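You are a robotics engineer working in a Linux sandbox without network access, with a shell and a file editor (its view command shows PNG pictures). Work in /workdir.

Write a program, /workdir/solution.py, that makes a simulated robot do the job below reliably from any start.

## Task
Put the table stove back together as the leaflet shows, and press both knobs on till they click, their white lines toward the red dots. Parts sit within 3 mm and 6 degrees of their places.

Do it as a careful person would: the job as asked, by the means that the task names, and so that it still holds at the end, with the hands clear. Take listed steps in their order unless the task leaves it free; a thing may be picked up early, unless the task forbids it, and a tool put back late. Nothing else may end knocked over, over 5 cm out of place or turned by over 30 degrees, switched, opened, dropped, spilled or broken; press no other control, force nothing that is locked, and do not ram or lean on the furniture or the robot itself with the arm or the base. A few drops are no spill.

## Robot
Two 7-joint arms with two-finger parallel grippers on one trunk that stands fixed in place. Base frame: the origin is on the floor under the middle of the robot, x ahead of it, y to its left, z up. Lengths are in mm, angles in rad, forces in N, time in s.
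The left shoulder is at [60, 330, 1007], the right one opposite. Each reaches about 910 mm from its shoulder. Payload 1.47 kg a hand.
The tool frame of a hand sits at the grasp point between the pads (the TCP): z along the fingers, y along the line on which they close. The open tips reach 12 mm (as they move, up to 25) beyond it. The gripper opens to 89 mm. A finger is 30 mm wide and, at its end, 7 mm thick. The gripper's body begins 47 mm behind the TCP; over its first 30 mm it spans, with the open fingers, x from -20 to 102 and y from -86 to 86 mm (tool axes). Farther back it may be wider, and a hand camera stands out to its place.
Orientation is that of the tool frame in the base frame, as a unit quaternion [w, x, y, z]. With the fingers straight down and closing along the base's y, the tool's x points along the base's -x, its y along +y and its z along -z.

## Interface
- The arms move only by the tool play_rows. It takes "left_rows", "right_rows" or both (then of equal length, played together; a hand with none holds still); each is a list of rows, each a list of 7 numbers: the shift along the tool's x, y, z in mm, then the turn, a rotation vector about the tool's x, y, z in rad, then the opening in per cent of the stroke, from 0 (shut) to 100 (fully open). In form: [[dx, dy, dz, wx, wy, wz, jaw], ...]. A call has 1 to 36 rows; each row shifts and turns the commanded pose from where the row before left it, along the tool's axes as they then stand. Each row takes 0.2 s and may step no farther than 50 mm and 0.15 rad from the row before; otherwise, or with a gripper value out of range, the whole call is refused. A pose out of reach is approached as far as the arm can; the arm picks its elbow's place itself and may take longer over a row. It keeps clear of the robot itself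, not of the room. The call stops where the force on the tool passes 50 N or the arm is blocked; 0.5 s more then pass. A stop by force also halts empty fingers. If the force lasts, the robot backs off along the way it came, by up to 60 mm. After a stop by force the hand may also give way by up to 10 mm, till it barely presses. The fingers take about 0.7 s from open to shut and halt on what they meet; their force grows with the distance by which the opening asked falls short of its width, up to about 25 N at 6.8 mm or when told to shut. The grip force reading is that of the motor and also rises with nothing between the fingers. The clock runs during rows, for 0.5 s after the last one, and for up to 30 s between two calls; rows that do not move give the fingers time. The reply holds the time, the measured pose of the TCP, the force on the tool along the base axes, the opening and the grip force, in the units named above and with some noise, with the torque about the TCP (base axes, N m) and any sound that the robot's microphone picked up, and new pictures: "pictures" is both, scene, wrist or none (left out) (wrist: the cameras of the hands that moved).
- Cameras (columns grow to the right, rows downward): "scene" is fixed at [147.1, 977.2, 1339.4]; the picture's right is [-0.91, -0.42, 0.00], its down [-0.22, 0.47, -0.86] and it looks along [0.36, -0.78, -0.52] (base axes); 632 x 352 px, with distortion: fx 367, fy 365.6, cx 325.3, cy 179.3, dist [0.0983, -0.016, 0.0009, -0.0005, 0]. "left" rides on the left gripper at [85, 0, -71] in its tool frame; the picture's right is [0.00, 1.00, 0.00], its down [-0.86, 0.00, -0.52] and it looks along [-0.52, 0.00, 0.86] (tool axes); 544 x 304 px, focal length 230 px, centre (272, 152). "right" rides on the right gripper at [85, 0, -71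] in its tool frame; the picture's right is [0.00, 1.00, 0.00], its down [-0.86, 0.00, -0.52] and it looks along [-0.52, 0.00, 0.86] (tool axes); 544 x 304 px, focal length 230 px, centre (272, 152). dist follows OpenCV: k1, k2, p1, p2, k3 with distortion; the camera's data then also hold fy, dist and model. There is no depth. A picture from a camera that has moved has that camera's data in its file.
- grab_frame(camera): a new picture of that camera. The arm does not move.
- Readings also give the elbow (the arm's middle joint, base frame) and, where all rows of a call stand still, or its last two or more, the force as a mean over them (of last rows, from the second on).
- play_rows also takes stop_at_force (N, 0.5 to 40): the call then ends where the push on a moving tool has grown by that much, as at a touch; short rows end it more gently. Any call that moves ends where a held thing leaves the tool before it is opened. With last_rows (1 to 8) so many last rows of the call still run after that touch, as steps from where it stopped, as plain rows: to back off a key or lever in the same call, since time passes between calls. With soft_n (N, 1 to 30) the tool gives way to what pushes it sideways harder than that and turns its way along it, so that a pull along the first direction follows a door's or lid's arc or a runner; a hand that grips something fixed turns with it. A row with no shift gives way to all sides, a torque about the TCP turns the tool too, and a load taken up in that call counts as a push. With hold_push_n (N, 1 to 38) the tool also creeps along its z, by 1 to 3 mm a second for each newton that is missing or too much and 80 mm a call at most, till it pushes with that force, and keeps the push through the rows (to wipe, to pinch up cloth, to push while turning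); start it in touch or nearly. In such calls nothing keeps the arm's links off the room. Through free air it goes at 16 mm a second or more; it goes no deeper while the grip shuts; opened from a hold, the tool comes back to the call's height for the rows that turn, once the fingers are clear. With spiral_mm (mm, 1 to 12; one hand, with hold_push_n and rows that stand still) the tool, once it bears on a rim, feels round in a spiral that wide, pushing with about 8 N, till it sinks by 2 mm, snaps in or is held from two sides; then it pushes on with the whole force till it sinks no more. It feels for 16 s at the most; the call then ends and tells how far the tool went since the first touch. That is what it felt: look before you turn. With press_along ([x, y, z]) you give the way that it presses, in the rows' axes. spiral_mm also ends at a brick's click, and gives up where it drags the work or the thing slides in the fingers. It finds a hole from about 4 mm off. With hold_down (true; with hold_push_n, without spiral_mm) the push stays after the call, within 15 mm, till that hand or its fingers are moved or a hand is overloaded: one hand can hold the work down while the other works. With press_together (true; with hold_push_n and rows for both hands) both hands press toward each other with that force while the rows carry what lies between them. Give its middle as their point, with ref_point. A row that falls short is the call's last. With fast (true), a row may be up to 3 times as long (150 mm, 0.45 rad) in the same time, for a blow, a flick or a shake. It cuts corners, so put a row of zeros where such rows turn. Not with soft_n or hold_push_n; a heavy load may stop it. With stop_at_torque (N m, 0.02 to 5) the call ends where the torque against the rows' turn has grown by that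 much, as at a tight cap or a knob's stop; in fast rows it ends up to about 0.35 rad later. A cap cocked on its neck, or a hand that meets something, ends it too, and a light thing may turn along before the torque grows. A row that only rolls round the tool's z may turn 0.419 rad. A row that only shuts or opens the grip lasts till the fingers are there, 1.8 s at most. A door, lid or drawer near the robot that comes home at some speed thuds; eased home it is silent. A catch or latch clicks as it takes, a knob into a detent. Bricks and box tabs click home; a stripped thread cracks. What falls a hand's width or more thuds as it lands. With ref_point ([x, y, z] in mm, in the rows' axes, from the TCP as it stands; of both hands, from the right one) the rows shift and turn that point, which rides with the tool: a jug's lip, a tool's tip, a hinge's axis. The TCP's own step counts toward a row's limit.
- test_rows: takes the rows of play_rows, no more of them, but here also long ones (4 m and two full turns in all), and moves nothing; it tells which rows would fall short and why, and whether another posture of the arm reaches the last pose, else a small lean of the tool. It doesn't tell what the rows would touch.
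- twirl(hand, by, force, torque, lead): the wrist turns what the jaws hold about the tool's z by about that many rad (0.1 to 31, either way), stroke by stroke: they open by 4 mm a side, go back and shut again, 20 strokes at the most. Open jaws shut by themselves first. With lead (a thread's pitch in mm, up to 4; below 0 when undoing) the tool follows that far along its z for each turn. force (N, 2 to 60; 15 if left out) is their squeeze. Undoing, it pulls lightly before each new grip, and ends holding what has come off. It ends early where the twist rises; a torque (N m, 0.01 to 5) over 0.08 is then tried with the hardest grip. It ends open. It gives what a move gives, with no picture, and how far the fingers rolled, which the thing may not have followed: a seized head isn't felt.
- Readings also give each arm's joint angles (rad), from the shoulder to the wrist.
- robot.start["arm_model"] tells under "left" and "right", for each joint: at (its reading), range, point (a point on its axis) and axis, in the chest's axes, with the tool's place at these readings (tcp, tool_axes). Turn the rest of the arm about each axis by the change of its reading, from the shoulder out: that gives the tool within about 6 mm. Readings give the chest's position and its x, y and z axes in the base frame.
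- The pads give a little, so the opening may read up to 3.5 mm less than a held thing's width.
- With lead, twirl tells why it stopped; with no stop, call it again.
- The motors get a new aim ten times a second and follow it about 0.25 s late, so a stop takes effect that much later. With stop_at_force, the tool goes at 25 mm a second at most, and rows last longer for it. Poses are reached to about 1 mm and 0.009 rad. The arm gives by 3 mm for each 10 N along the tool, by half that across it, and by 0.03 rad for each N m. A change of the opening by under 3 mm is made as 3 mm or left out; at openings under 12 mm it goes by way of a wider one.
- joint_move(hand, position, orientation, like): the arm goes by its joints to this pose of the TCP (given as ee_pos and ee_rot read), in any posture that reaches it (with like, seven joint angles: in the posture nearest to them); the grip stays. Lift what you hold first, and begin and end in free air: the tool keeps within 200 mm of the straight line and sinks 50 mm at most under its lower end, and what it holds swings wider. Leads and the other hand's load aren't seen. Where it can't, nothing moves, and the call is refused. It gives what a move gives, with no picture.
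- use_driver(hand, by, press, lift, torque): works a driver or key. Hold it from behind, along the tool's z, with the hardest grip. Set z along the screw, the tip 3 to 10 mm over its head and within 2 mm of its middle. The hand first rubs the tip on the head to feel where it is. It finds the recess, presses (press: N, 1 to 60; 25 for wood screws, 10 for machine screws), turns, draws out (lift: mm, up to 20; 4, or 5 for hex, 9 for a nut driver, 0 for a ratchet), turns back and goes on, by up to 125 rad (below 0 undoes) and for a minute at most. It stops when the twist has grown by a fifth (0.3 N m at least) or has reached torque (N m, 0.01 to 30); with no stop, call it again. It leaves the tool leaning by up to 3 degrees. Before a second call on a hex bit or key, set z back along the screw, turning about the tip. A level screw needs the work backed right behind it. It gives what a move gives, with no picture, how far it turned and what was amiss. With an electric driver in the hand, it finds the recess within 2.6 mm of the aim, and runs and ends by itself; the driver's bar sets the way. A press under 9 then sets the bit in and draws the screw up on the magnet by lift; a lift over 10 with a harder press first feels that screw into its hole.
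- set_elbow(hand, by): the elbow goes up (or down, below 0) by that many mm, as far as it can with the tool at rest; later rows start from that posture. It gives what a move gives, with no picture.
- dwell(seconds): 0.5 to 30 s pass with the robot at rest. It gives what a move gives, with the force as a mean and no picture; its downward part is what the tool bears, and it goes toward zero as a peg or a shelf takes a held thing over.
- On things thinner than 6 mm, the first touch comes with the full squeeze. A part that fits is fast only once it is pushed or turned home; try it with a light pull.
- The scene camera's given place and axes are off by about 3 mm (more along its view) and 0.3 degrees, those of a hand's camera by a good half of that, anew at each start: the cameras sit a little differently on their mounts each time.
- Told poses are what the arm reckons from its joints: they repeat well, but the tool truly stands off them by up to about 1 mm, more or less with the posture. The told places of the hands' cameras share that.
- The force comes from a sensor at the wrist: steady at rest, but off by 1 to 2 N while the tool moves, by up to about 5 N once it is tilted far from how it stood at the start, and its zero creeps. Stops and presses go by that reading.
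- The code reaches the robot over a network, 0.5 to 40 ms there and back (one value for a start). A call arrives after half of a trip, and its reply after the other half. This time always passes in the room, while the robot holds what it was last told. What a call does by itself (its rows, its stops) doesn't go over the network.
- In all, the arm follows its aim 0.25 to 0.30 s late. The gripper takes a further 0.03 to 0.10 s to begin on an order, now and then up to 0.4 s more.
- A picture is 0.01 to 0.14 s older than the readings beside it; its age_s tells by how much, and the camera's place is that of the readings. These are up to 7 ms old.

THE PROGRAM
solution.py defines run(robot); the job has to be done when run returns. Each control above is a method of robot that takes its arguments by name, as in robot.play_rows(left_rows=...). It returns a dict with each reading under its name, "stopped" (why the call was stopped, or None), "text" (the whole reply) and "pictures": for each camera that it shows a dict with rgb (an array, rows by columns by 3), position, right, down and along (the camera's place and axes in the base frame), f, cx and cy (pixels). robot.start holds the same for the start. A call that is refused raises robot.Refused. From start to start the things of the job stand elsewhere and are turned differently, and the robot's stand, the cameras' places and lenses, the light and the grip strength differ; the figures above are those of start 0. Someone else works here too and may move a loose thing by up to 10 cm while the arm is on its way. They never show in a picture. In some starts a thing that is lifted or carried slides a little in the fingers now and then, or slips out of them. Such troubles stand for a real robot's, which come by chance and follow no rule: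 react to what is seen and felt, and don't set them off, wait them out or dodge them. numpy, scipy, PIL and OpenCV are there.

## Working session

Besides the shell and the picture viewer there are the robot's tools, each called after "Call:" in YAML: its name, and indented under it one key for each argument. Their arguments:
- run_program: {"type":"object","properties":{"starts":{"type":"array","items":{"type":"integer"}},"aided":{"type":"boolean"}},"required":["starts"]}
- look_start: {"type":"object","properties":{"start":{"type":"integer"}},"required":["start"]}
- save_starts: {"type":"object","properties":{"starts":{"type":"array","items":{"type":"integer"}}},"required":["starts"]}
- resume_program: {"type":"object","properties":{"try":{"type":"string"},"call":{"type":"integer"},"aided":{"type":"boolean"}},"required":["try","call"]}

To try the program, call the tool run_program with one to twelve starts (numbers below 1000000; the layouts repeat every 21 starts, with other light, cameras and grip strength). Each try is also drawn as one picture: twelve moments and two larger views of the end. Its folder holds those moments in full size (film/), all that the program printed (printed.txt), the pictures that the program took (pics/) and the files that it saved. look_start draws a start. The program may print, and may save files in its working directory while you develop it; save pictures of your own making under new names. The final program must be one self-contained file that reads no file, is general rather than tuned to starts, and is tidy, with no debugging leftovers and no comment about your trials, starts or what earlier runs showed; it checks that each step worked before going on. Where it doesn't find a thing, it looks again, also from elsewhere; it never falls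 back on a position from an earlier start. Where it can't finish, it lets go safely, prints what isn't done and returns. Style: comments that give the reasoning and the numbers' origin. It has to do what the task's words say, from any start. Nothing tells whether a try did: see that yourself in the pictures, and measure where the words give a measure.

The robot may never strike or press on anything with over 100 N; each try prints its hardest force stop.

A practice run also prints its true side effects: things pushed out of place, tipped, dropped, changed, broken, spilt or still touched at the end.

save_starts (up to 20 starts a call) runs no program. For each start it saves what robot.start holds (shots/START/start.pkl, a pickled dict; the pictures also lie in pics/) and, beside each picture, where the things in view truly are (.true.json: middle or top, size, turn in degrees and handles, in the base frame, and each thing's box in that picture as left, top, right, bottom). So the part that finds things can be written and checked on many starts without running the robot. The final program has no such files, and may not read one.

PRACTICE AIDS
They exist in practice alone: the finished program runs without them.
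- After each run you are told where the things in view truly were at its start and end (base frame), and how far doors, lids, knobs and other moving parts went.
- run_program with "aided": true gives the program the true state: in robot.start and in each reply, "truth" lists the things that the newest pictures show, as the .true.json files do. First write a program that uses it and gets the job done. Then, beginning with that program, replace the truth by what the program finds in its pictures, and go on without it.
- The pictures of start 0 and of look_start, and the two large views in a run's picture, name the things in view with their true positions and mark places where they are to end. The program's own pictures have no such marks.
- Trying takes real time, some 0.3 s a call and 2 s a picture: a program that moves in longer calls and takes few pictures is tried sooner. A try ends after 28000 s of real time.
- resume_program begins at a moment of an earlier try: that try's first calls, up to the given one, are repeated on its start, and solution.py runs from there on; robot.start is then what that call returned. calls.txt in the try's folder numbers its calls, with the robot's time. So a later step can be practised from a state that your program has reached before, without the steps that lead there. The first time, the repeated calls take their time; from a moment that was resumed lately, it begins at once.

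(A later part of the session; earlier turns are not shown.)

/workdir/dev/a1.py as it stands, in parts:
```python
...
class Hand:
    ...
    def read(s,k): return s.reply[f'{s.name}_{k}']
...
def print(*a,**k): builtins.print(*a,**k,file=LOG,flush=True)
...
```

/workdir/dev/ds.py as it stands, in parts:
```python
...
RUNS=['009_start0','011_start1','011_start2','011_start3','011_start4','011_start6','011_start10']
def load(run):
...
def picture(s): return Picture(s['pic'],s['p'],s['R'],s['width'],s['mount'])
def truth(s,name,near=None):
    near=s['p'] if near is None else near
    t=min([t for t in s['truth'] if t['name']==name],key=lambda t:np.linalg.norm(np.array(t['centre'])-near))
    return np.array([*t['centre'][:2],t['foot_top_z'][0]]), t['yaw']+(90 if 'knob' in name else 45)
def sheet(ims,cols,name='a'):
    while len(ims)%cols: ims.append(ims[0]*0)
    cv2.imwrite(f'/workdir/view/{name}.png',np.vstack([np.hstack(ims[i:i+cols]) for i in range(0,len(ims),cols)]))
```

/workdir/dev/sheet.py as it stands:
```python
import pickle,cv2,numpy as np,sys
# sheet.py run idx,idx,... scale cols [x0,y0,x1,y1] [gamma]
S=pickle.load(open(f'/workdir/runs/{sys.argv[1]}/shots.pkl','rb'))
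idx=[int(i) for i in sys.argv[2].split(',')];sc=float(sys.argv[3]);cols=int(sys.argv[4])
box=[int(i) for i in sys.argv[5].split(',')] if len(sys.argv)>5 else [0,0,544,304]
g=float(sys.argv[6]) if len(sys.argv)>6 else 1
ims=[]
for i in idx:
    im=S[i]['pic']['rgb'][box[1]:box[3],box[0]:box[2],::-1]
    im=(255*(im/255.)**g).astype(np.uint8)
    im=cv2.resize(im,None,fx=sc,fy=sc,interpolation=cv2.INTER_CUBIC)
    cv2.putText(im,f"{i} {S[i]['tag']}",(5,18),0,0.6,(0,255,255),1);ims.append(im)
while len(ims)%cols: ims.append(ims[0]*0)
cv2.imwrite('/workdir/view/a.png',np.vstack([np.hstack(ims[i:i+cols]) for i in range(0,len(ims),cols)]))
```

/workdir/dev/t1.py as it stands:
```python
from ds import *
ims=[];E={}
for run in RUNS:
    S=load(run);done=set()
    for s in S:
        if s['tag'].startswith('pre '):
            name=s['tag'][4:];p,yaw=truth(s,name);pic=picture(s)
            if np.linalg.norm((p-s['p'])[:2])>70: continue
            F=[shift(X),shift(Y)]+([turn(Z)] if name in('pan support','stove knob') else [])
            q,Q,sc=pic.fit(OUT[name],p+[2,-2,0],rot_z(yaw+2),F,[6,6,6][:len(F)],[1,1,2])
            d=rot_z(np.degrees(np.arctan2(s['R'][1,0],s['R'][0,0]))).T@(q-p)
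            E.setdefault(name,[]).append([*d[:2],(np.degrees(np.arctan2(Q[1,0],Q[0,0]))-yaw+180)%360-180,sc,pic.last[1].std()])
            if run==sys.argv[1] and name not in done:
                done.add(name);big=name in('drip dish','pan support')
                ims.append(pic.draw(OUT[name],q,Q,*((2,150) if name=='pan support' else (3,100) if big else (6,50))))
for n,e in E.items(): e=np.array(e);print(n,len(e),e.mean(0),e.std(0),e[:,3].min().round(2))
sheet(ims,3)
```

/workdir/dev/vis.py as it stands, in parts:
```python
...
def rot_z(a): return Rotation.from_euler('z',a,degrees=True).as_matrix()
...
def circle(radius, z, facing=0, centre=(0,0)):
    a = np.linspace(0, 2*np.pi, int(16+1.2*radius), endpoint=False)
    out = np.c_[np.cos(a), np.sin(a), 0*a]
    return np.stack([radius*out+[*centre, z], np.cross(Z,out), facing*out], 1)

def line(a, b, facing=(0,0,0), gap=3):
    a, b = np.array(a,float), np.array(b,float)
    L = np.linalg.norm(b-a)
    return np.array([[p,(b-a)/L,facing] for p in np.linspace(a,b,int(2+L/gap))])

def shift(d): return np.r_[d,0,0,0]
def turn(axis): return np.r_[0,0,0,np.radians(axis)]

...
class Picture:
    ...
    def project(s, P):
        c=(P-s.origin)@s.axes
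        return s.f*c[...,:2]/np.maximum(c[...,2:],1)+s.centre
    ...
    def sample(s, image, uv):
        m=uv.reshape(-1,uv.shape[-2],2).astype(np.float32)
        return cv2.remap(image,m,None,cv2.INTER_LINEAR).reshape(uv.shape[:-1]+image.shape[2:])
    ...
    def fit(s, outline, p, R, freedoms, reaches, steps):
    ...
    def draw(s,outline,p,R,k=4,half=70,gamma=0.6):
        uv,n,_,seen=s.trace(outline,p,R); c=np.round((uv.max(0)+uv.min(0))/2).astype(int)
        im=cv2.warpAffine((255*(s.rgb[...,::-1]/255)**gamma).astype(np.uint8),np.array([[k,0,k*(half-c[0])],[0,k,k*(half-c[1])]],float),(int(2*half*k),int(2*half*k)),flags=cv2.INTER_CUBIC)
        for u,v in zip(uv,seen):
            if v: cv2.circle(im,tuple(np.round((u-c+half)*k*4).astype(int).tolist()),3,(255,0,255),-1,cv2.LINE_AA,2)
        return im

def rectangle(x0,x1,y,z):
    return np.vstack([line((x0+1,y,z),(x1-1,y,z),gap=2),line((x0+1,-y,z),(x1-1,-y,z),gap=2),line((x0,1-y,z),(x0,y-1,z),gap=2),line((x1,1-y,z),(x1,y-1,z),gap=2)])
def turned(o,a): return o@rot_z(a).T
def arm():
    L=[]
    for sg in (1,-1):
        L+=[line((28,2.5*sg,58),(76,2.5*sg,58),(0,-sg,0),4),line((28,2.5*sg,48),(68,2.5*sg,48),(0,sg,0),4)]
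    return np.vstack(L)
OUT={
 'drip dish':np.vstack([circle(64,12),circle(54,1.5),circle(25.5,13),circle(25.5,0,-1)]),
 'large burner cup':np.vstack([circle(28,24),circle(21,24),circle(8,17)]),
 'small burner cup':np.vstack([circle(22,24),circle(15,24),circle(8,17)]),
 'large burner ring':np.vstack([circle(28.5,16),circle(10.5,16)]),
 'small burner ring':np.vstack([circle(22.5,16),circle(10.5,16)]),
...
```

```bash
cd /workdir/dev && python - <<'E'
s=open('vis.py').read()
a=s.index("OUT={");b=s.index("HEIGHT=")
s=s[:a]+'''OUT={
 'drip dish':np.vstack([circle(63.8,8),circle(54.8,1),circle(25.3,12.5)]),
 'large burner cup':np.vstack([circle(27.8,23.8),circle(20.5,24),circle(7.8,17)]),
 'small burner cup':np.vstack([circle(21.8,23.8),circle(14.5,24),circle(7.8,17)]),
 'large burner ring':np.vstack([circle(28,15.5),circle(10.2,15.7)]),
 'small burner ring':np.vstack([circle(22,15.5),circle(10.2,15.7)]),
 'large burner cap':np.vstack([circle(22,14,-1),circle(21,14.5,1),circle(22,7,1)]),
 'small burner cap':np.vstack([circle(16,14,-1),circle(15,14.5,1),circle(16,7,1)]),
 'pan support':np.vstack([circle(77.8,7.5,-1),circle(77.8,0,1),circle(72,7.5,1),circle(72,0,-1)]+[turned(arm(),a) for a in(0,90,180,270)]),
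 'stove knob':np.vstack([circle(18,6.5,-1),circle(18,0.3,1),rectangle(-16,16,6,24),rectangle(3,16,1.75,24)]),
}
'''+s[b:]
open('vis.py','w').write(s)
E
cat > t3.py <<'E'
from ds import *
from scipy.ndimage import maximum_filter
acc={};cnt={}
def add(key,pic,p,R,P,tan,fac):
    P=p+P@R.T;tan=R@tan;fac=R@fac
    uv=pic.project(P);d=pic.project(P+tan)-uv;nn=d[...,::-1]*[1,-1]/np.linalg.norm(d,axis=-1,keepdims=True)
    J=pic.sample(pic.tensor,uv);e=(J[...,0]*nn[...,0]**2+J[...,1]*nn[...,1]**2+2*J[...,2]*nn[...,0]*nn[...,1]).clip(0)**0.5
    ok=pic.sample(pic.free,uv)>0.9; fc=((pic.origin-P)*fac).sum(-1)>0
    for k,m in enumerate((fc,~fc)):
        acc[key,k]=acc.get((key,k),0)+(e*(ok&m)).sum(-1);cnt[key,k]=cnt.get((key,k),0)+(ok&m).sum(-1)
G={'arm':(0,8,42,62),'armend':(18,34,44,62),'bar':(0,10,18,27),'barend':(-20,20,20,27),'post':(62,84,0,1)}
def grid(k): r0,r1,z0,z1=G[k];return [a[...,None,None] for a in np.meshgrid(np.arange(r0,r1,0.25),np.arange(z1,z0,-0.5))]
for run in RUNS:
    for s in load(run):
        if not s['tag'].startswith(('pre','survey','down')): continue
        pic=picture(s)
        for t in s['truth']:
            n=t['name']
            if n not in('pan support','stove knob') or t['foot_top_z'][0]>745: continue
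            p=np.array([*t['centre'][:2],740.]);yaw=t['yaw']+(90 if 'knob' in n else 45)
            if np.linalg.norm(p-pic.origin)>(400 if 'pan' in n else 250): continue
            q,Q,sc=pic.fit(OUT[n],p,rot_z(yaw),[shift(X),shift(Y),turn(Z)],[0,0,0],[1,1,1])
            if sc<0.45: continue
            if 'pan' in n:
                for a in(0,90,180,270):
                    R=Q@rot_z(a);yy,zz=grid('arm')
                    for sg in(1,-1): add('arm',pic,q,R,np.linspace(32,66,10)[:,None]*X+yy*Y*sg+zz*Z,X,Y*sg)
                    xx,zz=grid('armend');add('armend',pic,q,R,np.linspace(-1,1,3)[:,None]*Y+xx*X+zz*Z,Y,-X)
            else:
                yy,zz=grid('bar')
                for sg in(1,-1): add('bar',pic,q,Q,np.linspace(4,14,10)[:,None]*X+yy*Y*sg+zz*Z,X,Y*sg)
                xx,zz=grid('barend');add('barend',pic,q,Q,np.linspace(-1,1,3)[:,None]*Y+xx*X+zz*Z,Y,X)
for (n,k) in acc:
    r0,r1,z0,z1=G[n];A=acc[n,k]/np.maximum(cnt[n,k],1);pk=np.argwhere((A==maximum_filter(A,(5,7)))&(A>0.2*A.max()))
    print(n,'near' if k==0 else 'far ',[(float(r0+0.25*j),float(z1-0.5*i),round(float(A[i,j]),1)) for i,j in sorted(pk.tolist(),key=lambda q:-A[q[0],q[1]])[:7]])
E
python t3.py; python t1.py 011_start1
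```

```text
arm near [(2.25, 47.5, 14.2), (2.0, 59.0, 10.6), (6.0, 62.0, 6.4), (0.0, 62.0, 4.7)]
arm far  [(2.5, 58.0, 11.8), (2.75, 49.0, 10.1), (3.0, 42.5, 9.9), (0.0, 42.5, 7.6), (0.0, 54.0, 6.7)]
armend near [(24.0, 48.0, 19.4), (23.25, 59.0, 8.7)]
armend far  [(23.75, 56.5, 11.7)]
bar near [(1.75, 24.0, 46.2), (4.5, 22.0, 12.1)]
bar far  [(1.75, 24.0, 37.9), (6.5, 19.5, 10.1)]
barend near [(16.0, 24.0, 37.4), (3.0, 24.5, 34.2), (-16.5, 23.0, 12.3)]
barend far  [(3.0, 24.0, 39.2), (15.75, 24.5, 35.5), (-15.75, 23.5, 9.2), (-14.5, 21.5, 9.1), (-17.25, 25.5, 8.8)]
drip dish 16 [0.03 0.05 2.   0.91 0.39] [0.32 0.51 0.   0.02 0.05] 0.87
large burner cup 7 [0.21 0.05 2.   0.92 0.32] [0.33 0.49 0.   0.02 0.02] 0.9
small burner cup 8 [0.49 0.08 2.   0.93 0.34] [0.2  0.27 0.   0.01 0.06] 0.91
large burner ring 7 [0.33 0.02 2.   0.96 0.33] [0.45 0.25 0.   0.03 0.16] 0.91
small burner ring 7 [0.35 0.01 2.   0.97 0.36] [0.24 0.41 0.   0.01 0.11] 0.94
large burner cap 7 [ 0.14 -0.1   2.    0.85  0.44] [0.21 0.4  0.   0.04 0.06] 0.79
small burner cap 7 [0.21 0.16 2.   0.81 0.49] [0.3  0.39 0.   0.19 0.15] 0.38
pan support 14 [0.41 0.11 0.04 0.75 0.47] [0.27 0.63 0.19 0.03 0.05] 0.7
stove knob 19 [ 0.25 -0.09 -0.23  0.74  0.52] [0.34 0.26 1.09 0.04 0.08] 0.64
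```

View /workdir/view/a.png

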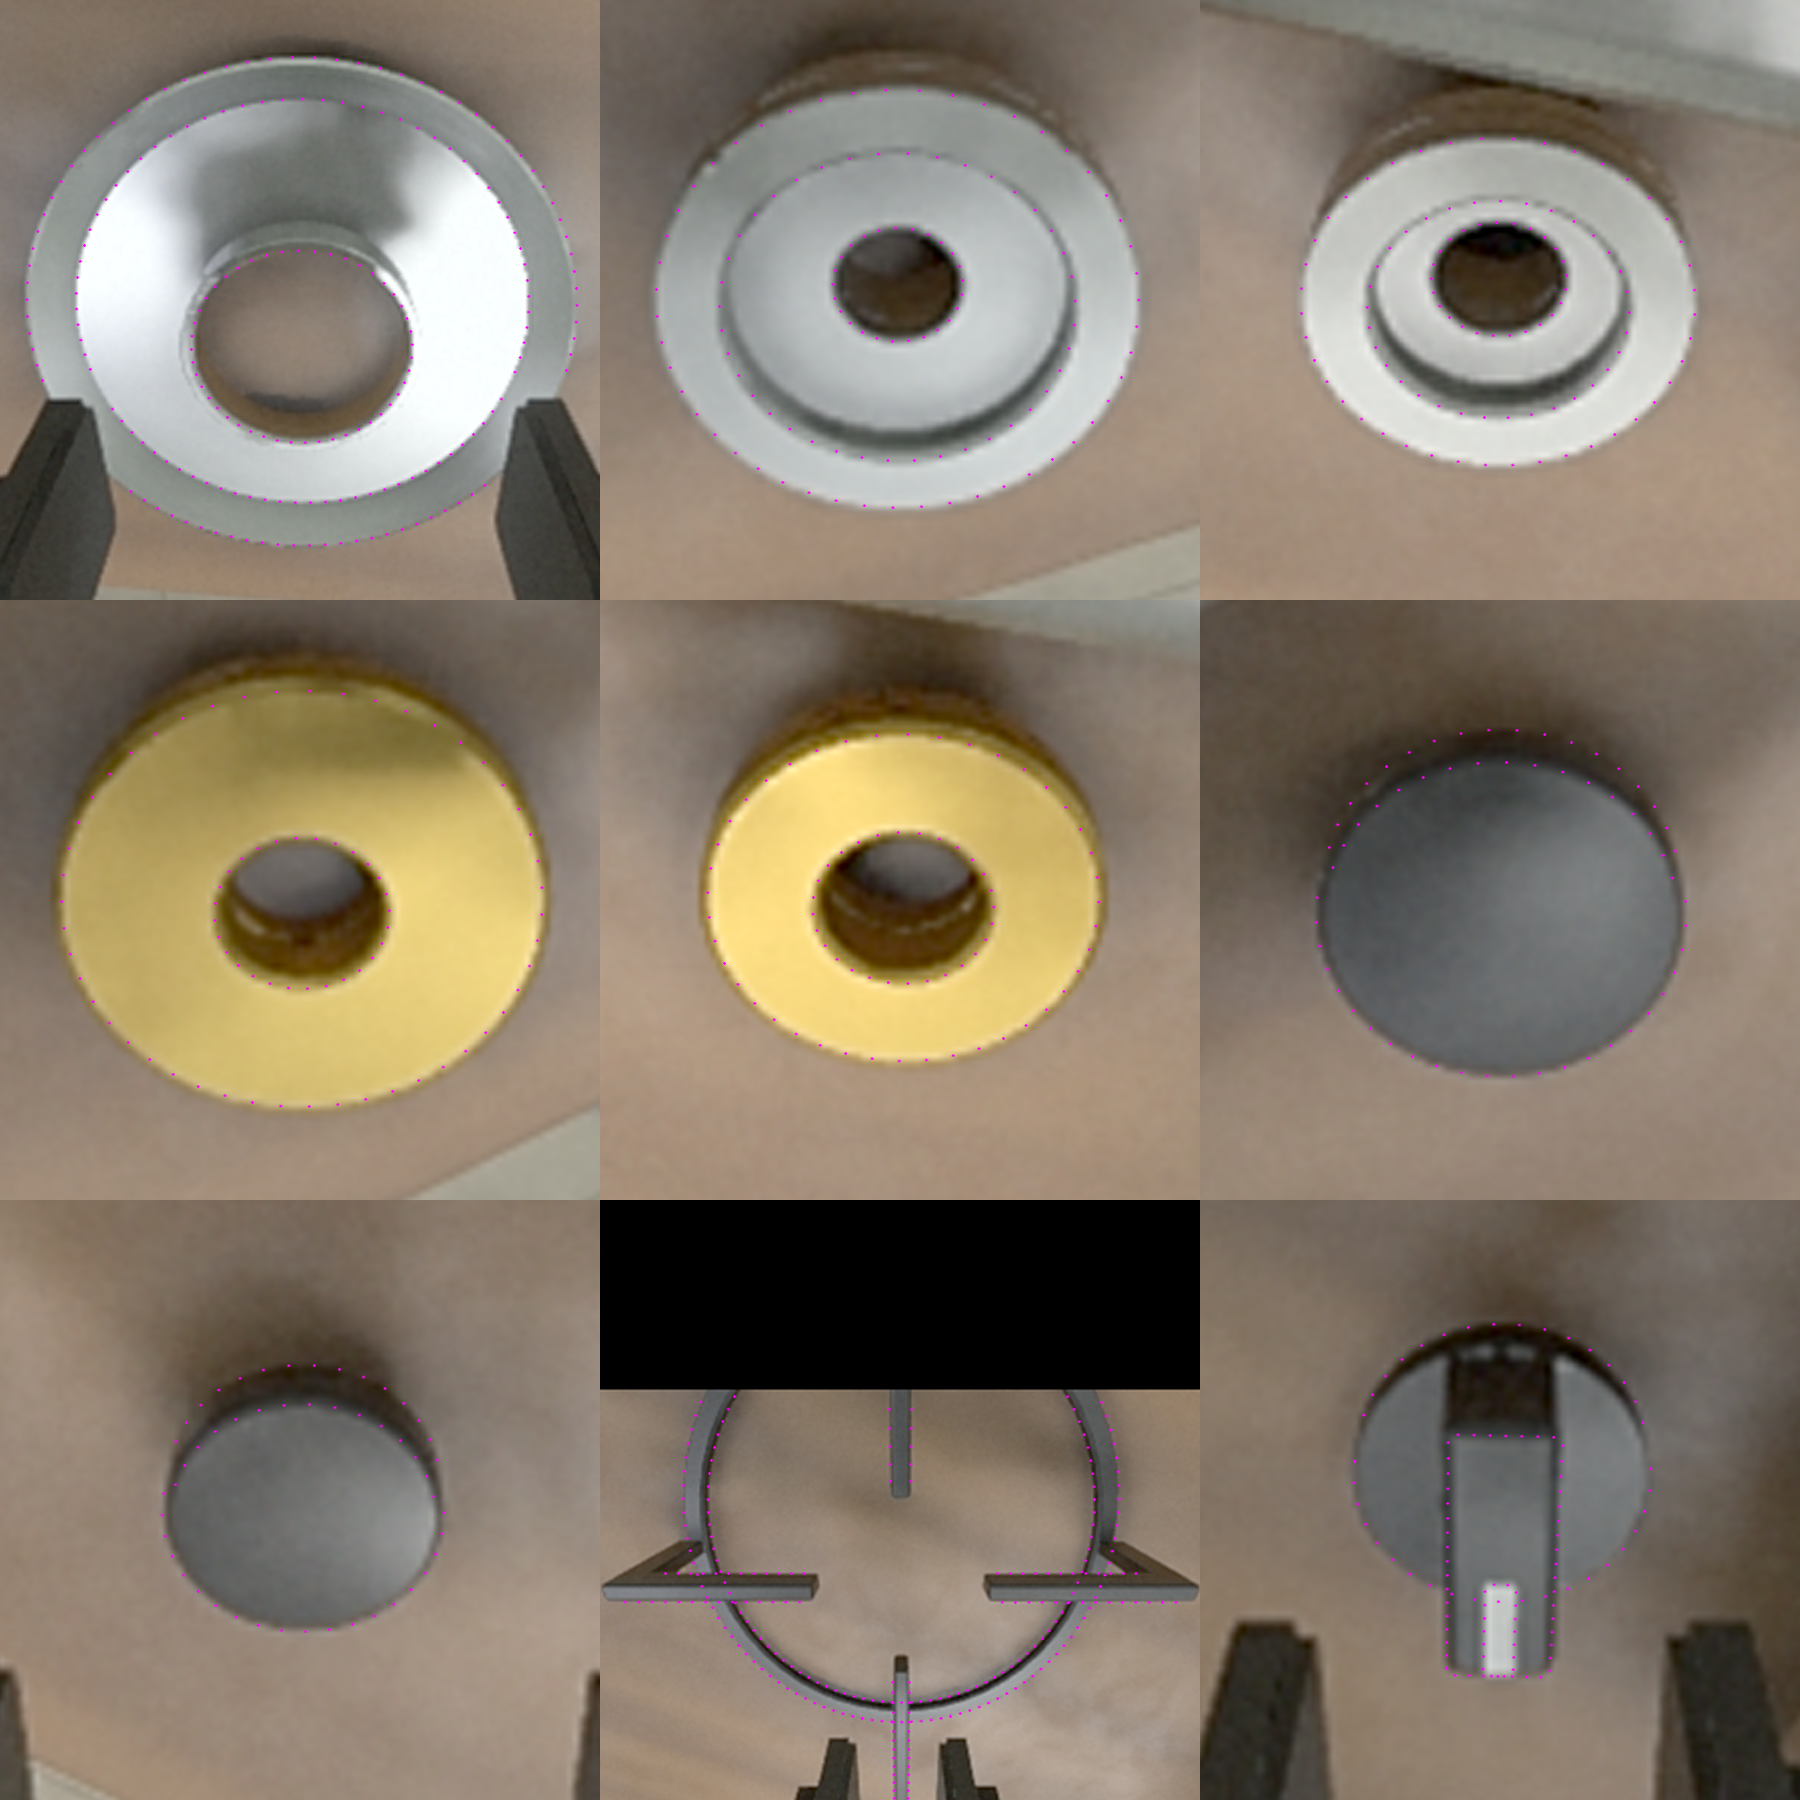

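```bash
cd /workdir/dev && cat > t4.py <<'E'
from ds import *
from scipy.ndimage import maximum_filter
DOTS=np.vstack([circle(3.4,0,centre=(0,y)) for y in(36,-36)])
G={'seatL':((75,128),10,27,8,17),'seatR':((75,-128),10,27,8,17),'rim':((75,128),62,73,-2,10),'washer':((-27,36),1,11,-2,16),'dot':((0,36),1,6,-1,1)}
acc={};cnt={};P=[]
for run in RUNS:
    for s in load(run):
        if s['tag']!='cal': continue
        pic=picture(s);p,_=truth(s,'table stove');p=np.array([p[0]-64.5,p[1],812])
        q,Q,sc=pic.fit(DOTS,p,np.eye(3),[shift(X),shift(Y)],[2,2],[0.5,0.5]);P.append(np.r_[q-p,sc])
        if sc<0.7: continue
        for n,(c,r0,r1,z0,z1) in G.items():
            a=np.linspace(0,2*np.pi,48,endpoint=False);out=np.c_[np.cos(a),np.sin(a),0*a]
            rr,zz=np.meshgrid(np.arange(r0,r1,0.25),np.arange(z1,z0,-0.5))
            W=q+[*c,0]+rr[...,None,None]*out+zz[...,None,None]*Z
            uv=pic.project(W);d=pic.project(W+np.cross(Z,out))-uv;nn=d[...,::-1]*[1,-1]/np.linalg.norm(d,axis=-1,keepdims=True)
            J=pic.sample(pic.tensor,uv);e=(J[...,0]*nn[...,0]**2+J[...,1]*nn[...,1]**2+2*J[...,2]*nn[...,0]*nn[...,1]).clip(0)**0.5
            ok=pic.sample(pic.free,uv)>0.9; fc=((pic.origin-W)*out).sum(-1)>0
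            for k,m in enumerate((fc,~fc)):
                acc[n,k]=acc.get((n,k),0)+(e*(ok&m)).sum(-1);cnt[n,k]=cnt.get((n,k),0)+(ok&m).sum(-1)
print(np.mean(P,0),np.std(P,0))
for (n,k) in acc:
    c,r0,r1,z0,z1=G[n];A=acc[n,k]/np.maximum(cnt[n,k],1);pk=np.argwhere((A==maximum_filter(A,(5,5)))&(A>0.25*A.max()))
    print(n,'near' if k==0 else 'far ',[(float(r0+0.25*j),float(z1-0.5*i),round(float(A[i,j]),1)) for i,j in sorted(pk.tolist(),key=lambda q:-A[q[0],q[1]])[:7]])
E
python t4.py; cd ..; python dev/sheet.py 011_start3 1,3,10,12 1.5 2
```

```text
[ 0.41 -0.08  0.    0.95] [0.49 0.46 0.   0.01]
seatL near [(17.75, 14.0, 32.6), (22.0, 10.5, 12.7), (23.75, 12.5, 12.6), (23.75, 17.0, 11.2)]
seatL far  [(17.5, 13.0, 31.4), (23.25, 13.5, 13.2), (24.5, 8.5, 11.6)]
seatR near [(13.75, 14.0, 31.3), (23.75, 12.5, 12.8), (22.75, 14.5, 9.5)]
seatR far  [(13.5, 13.0, 29.4), (23.5, 13.0, 10.2)]
rim near [(68.5, 6.0, 18.1), (70.25, 0.0, 12.8)]
rim far  [(66.5, 6.5, 28.0), (65.75, 0.5, 20.9)]
washer near [(7.75, -0.5, 26.5), (2.75, 2.0, 24.0), (1.5, 12.5, 22.0)]
washer far  [(3.5, 11.5, 23.6), (7.75, 2.0, 22.6), (1.0, -1.5, 9.9)]
dot near [(3.25, 0.0, 29.2)]
dot far  [(3.25, 0.0, 29.4)]
```

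View /workdir/view/a.png

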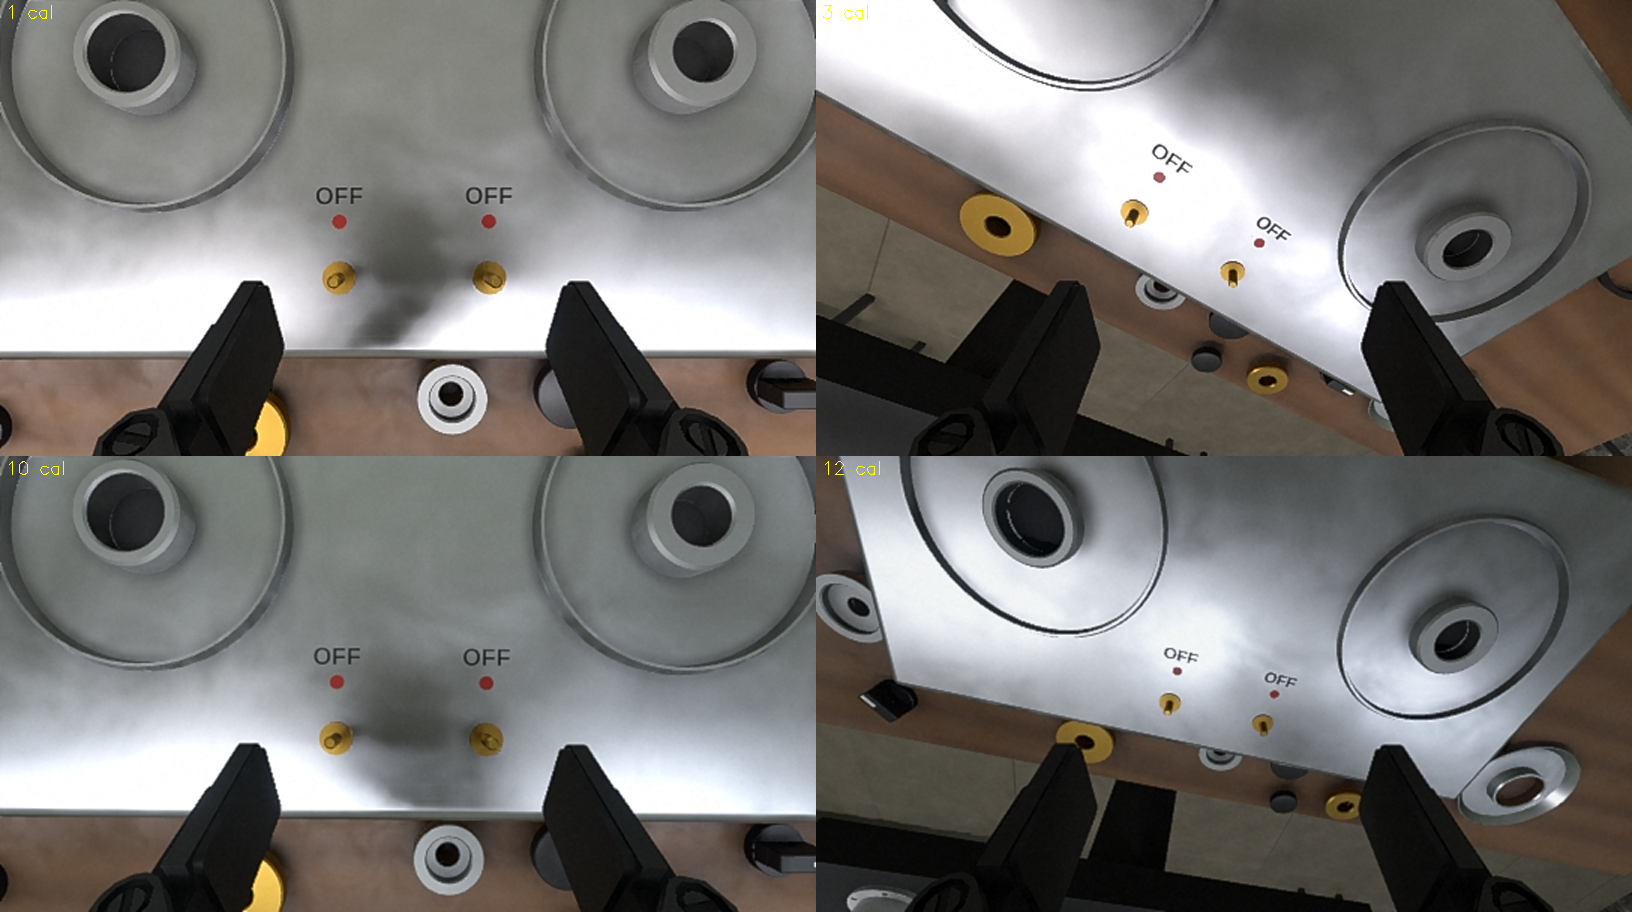

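```bash
cd /workdir/dev && python - <<'E'
s=open('vis.py').read()
s=s.replace("rectangle(-16,16,6,24)","rectangle(-16,16,5.8,23)").replace("line((28,2.5*sg,58),(76,2.5*sg,58),(0,-sg,0),4),line((28,2.5*sg,48),(68,2.5*sg,48),(0,sg,0),4)]","line((27,2.4*sg,58),(75,2.4*sg,58),(0,-sg,0),4),line((27,2.4*sg,48),(66,2.4*sg,48),(0,sg,0),4)]")
s+='''
RIM=np.vstack([circle(68.5,6,1),circle(70,0,1),circle(66.3,6.3,-1),circle(66,0.3,-1)])
def seat(bore): return np.vstack([circle(bore,13.7),circle(23.7,12.7)])
SPINDLE=np.vstack([circle(7.8,0,1),circle(7.8,1.5,-1),circle(3.25,0,centre=(27,0))])
'''
open('vis.py','w').write(s)
E
cat > t5.py <<'E'
from ds import *
ims=[];E={};A={};T={}
BELOW={'large burner ring':'large burner cup','small burner ring':'small burner cup','large burner cap':'large burner ring','small burner cap':'small burner ring','pan support':'drip dish'}
for run in RUNS:
    S=load(run);done=set()
    for s in S:
        w,_,name=s['tag'].partition(' ')
        if w not in('peek','after'): continue
        p,yaw=truth(s,name);pic=picture(s);R=s['R']
        if w=='peek':
            F=[shift(R[:,0]),shift(R[:,2]),turn(R[:,1])]
            q,Q,sc=pic.fit(OUT[name],p+R@[1,0,-2],rot_z(yaw),F,[4,6,0],[1,1,2])
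            E.setdefault(name,[]).append([*R.T@(q-p),np.degrees(np.arccos(Q[2,2])),sc])
            if run==sys.argv[1] and name not in done:
                done.add(name)
                ims.append(pic.draw(OUT[name],q,Q,*((1.2,250) if name=='pan support' else (2,150) if 'dish' in name else (4,75))))
            st,_=truth(s,'table stove');st=np.array([st[0]-64.3,st[1],812]);side=np.sign(p[1]-st[1]) if 'burner' not in name else 1 if 'large' in name else -1
            g=st+[75,128*side,0]
            if name in BELOW: O=OUT[BELOW[name]];g=truth(s,BELOW[name],g)[0]
            elif 'knob' in name: O=SPINDLE;g=st+[-27,36*side,0]
            else: O=seat(17.7 if side>0 else 13.7)
            q,Q,sc=pic.fit(O,g,np.eye(3),[shift(X),shift(Y)],[6,6],[1,1]);T.setdefault(name,[]).append([*(q-g)[:2],sc])
        else:
            F=[shift(X),shift(Y)]+([turn(Z)] if name in('pan support','stove knob') else [])
            q,Q,sc=pic.fit(OUT[name],p,rot_z(yaw),F,[6,6,6][:len(F)],[1,1,2]);A.setdefault(name,[]).append([*(q-p)[:2],(np.degrees(np.arctan2(Q[1,0],Q[0,0]))-yaw+180)%360-180,sc])
for t,D in(('held',E),('target',T),('after',A)):
  for n,e in D.items(): e=np.array(e);print(t,n,len(e),e.mean(0),e.std(0),e[:,-1].min().round(2))
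sheet(ims,3)
E
python t5.py 011_start1
```

```text
held drip dish 14 [-0.34 -0.   -0.45  0.27  0.79] [0.34 0.   0.6  0.28 0.05] 0.66
held large burner cup 7 [-0.53  0.    0.26  0.86  0.72] [2.01 0.   1.7  0.82 0.04] 0.67
held small burner cup 7 [ 0.46  0.   -0.48  0.82  0.76] [1.16 0.   1.01 0.59 0.04] 0.67
held large burner ring 7 [ 2.52  0.   -2.75  1.41  0.8 ] [3.61 0.   3.25 1.41 0.06] 0.7
held small burner ring 7 [ 0.7   0.   -0.74  1.5   0.83] [1.6  0.   1.43 1.07 0.03] 0.79
held large burner cap 7 [-0.61  0.    0.74  0.72  0.79] [1.21 0.   1.27 0.59 0.07] 0.69
held small burner cap 7 [ 1.31  0.   -1.06  2.62  0.84] [0.78 0.   0.57 1.51 0.07] 0.74
held pan support 14 [ 0.45 -0.   -0.4   0.38  0.67] [0.3  0.   0.83 0.2  0.08] 0.5
held stove knob 11 [ 0.97 -0.   -1.78  0.85  0.47] [1.07 0.   1.48 0.43 0.1 ] 0.23
target drip dish 14 [ 0.95 -0.38  0.44] [0.71 0.84 0.14] 0.27
target large burner cup 7 [ 0.6  -0.15  0.89] [0.29 0.61 0.02] 0.85
target small burner cup 7 [0.82 0.16 0.92] [0.51 0.42 0.02] 0.89
target large burner ring 7 [ 0.41 -0.11  0.84] [0.48 0.29 0.02] 0.8
target small burner ring 7 [ 0.64 -0.06  0.87] [0.21 0.37 0.02] 0.83
target large burner cap 7 [0.11 0.02 0.84] [0.26 0.78 0.02] 0.81
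target small burner cap 7 [0.81 0.32 0.81] [0.35 0.4  0.04] 0.77
target pan support 14 [0.19 0.13 0.74] [0.49 0.53 0.05] 0.66
target stove knob 11 [0.16 0.03 0.89] [0.49 0.35 0.14] 0.44
after drip dish 14 [0.02 0.13 0.   0.9 ] [0.42 0.48 0.   0.03] 0.84
after large burner cup 7 [0.34 0.04 0.   0.87] [0.39 0.48 0.   0.02] 0.82
after small burner cup 7 [ 0.37 -0.05  0.    0.89] [0.26 0.33 0.   0.01] 0.88
after large burner ring 7 [-0.22  0.22  0.    0.95] [0.27 0.31 0.   0.01] 0.94
after small burner ring 7 [ 0.02 -0.11  0.    0.97] [0.33 0.3  0.   0.  ] 0.96
after large burner cap 7 [0.02 0.28 0.   0.95] [0.34 0.3  0.   0.02] 0.92
after small burner cap 7 [0.23 0.03 0.   0.96] [0.55 0.2  0.   0.02] 0.91
after pan support 14 [ 0.42 -0.07 -0.02  0.77] [0.38 0.58 0.2  0.03] 0.71
after stove knob 11 [-0.    0.19  0.01  0.75] [0.38 0.53 0.46 0.06] 0.62
```

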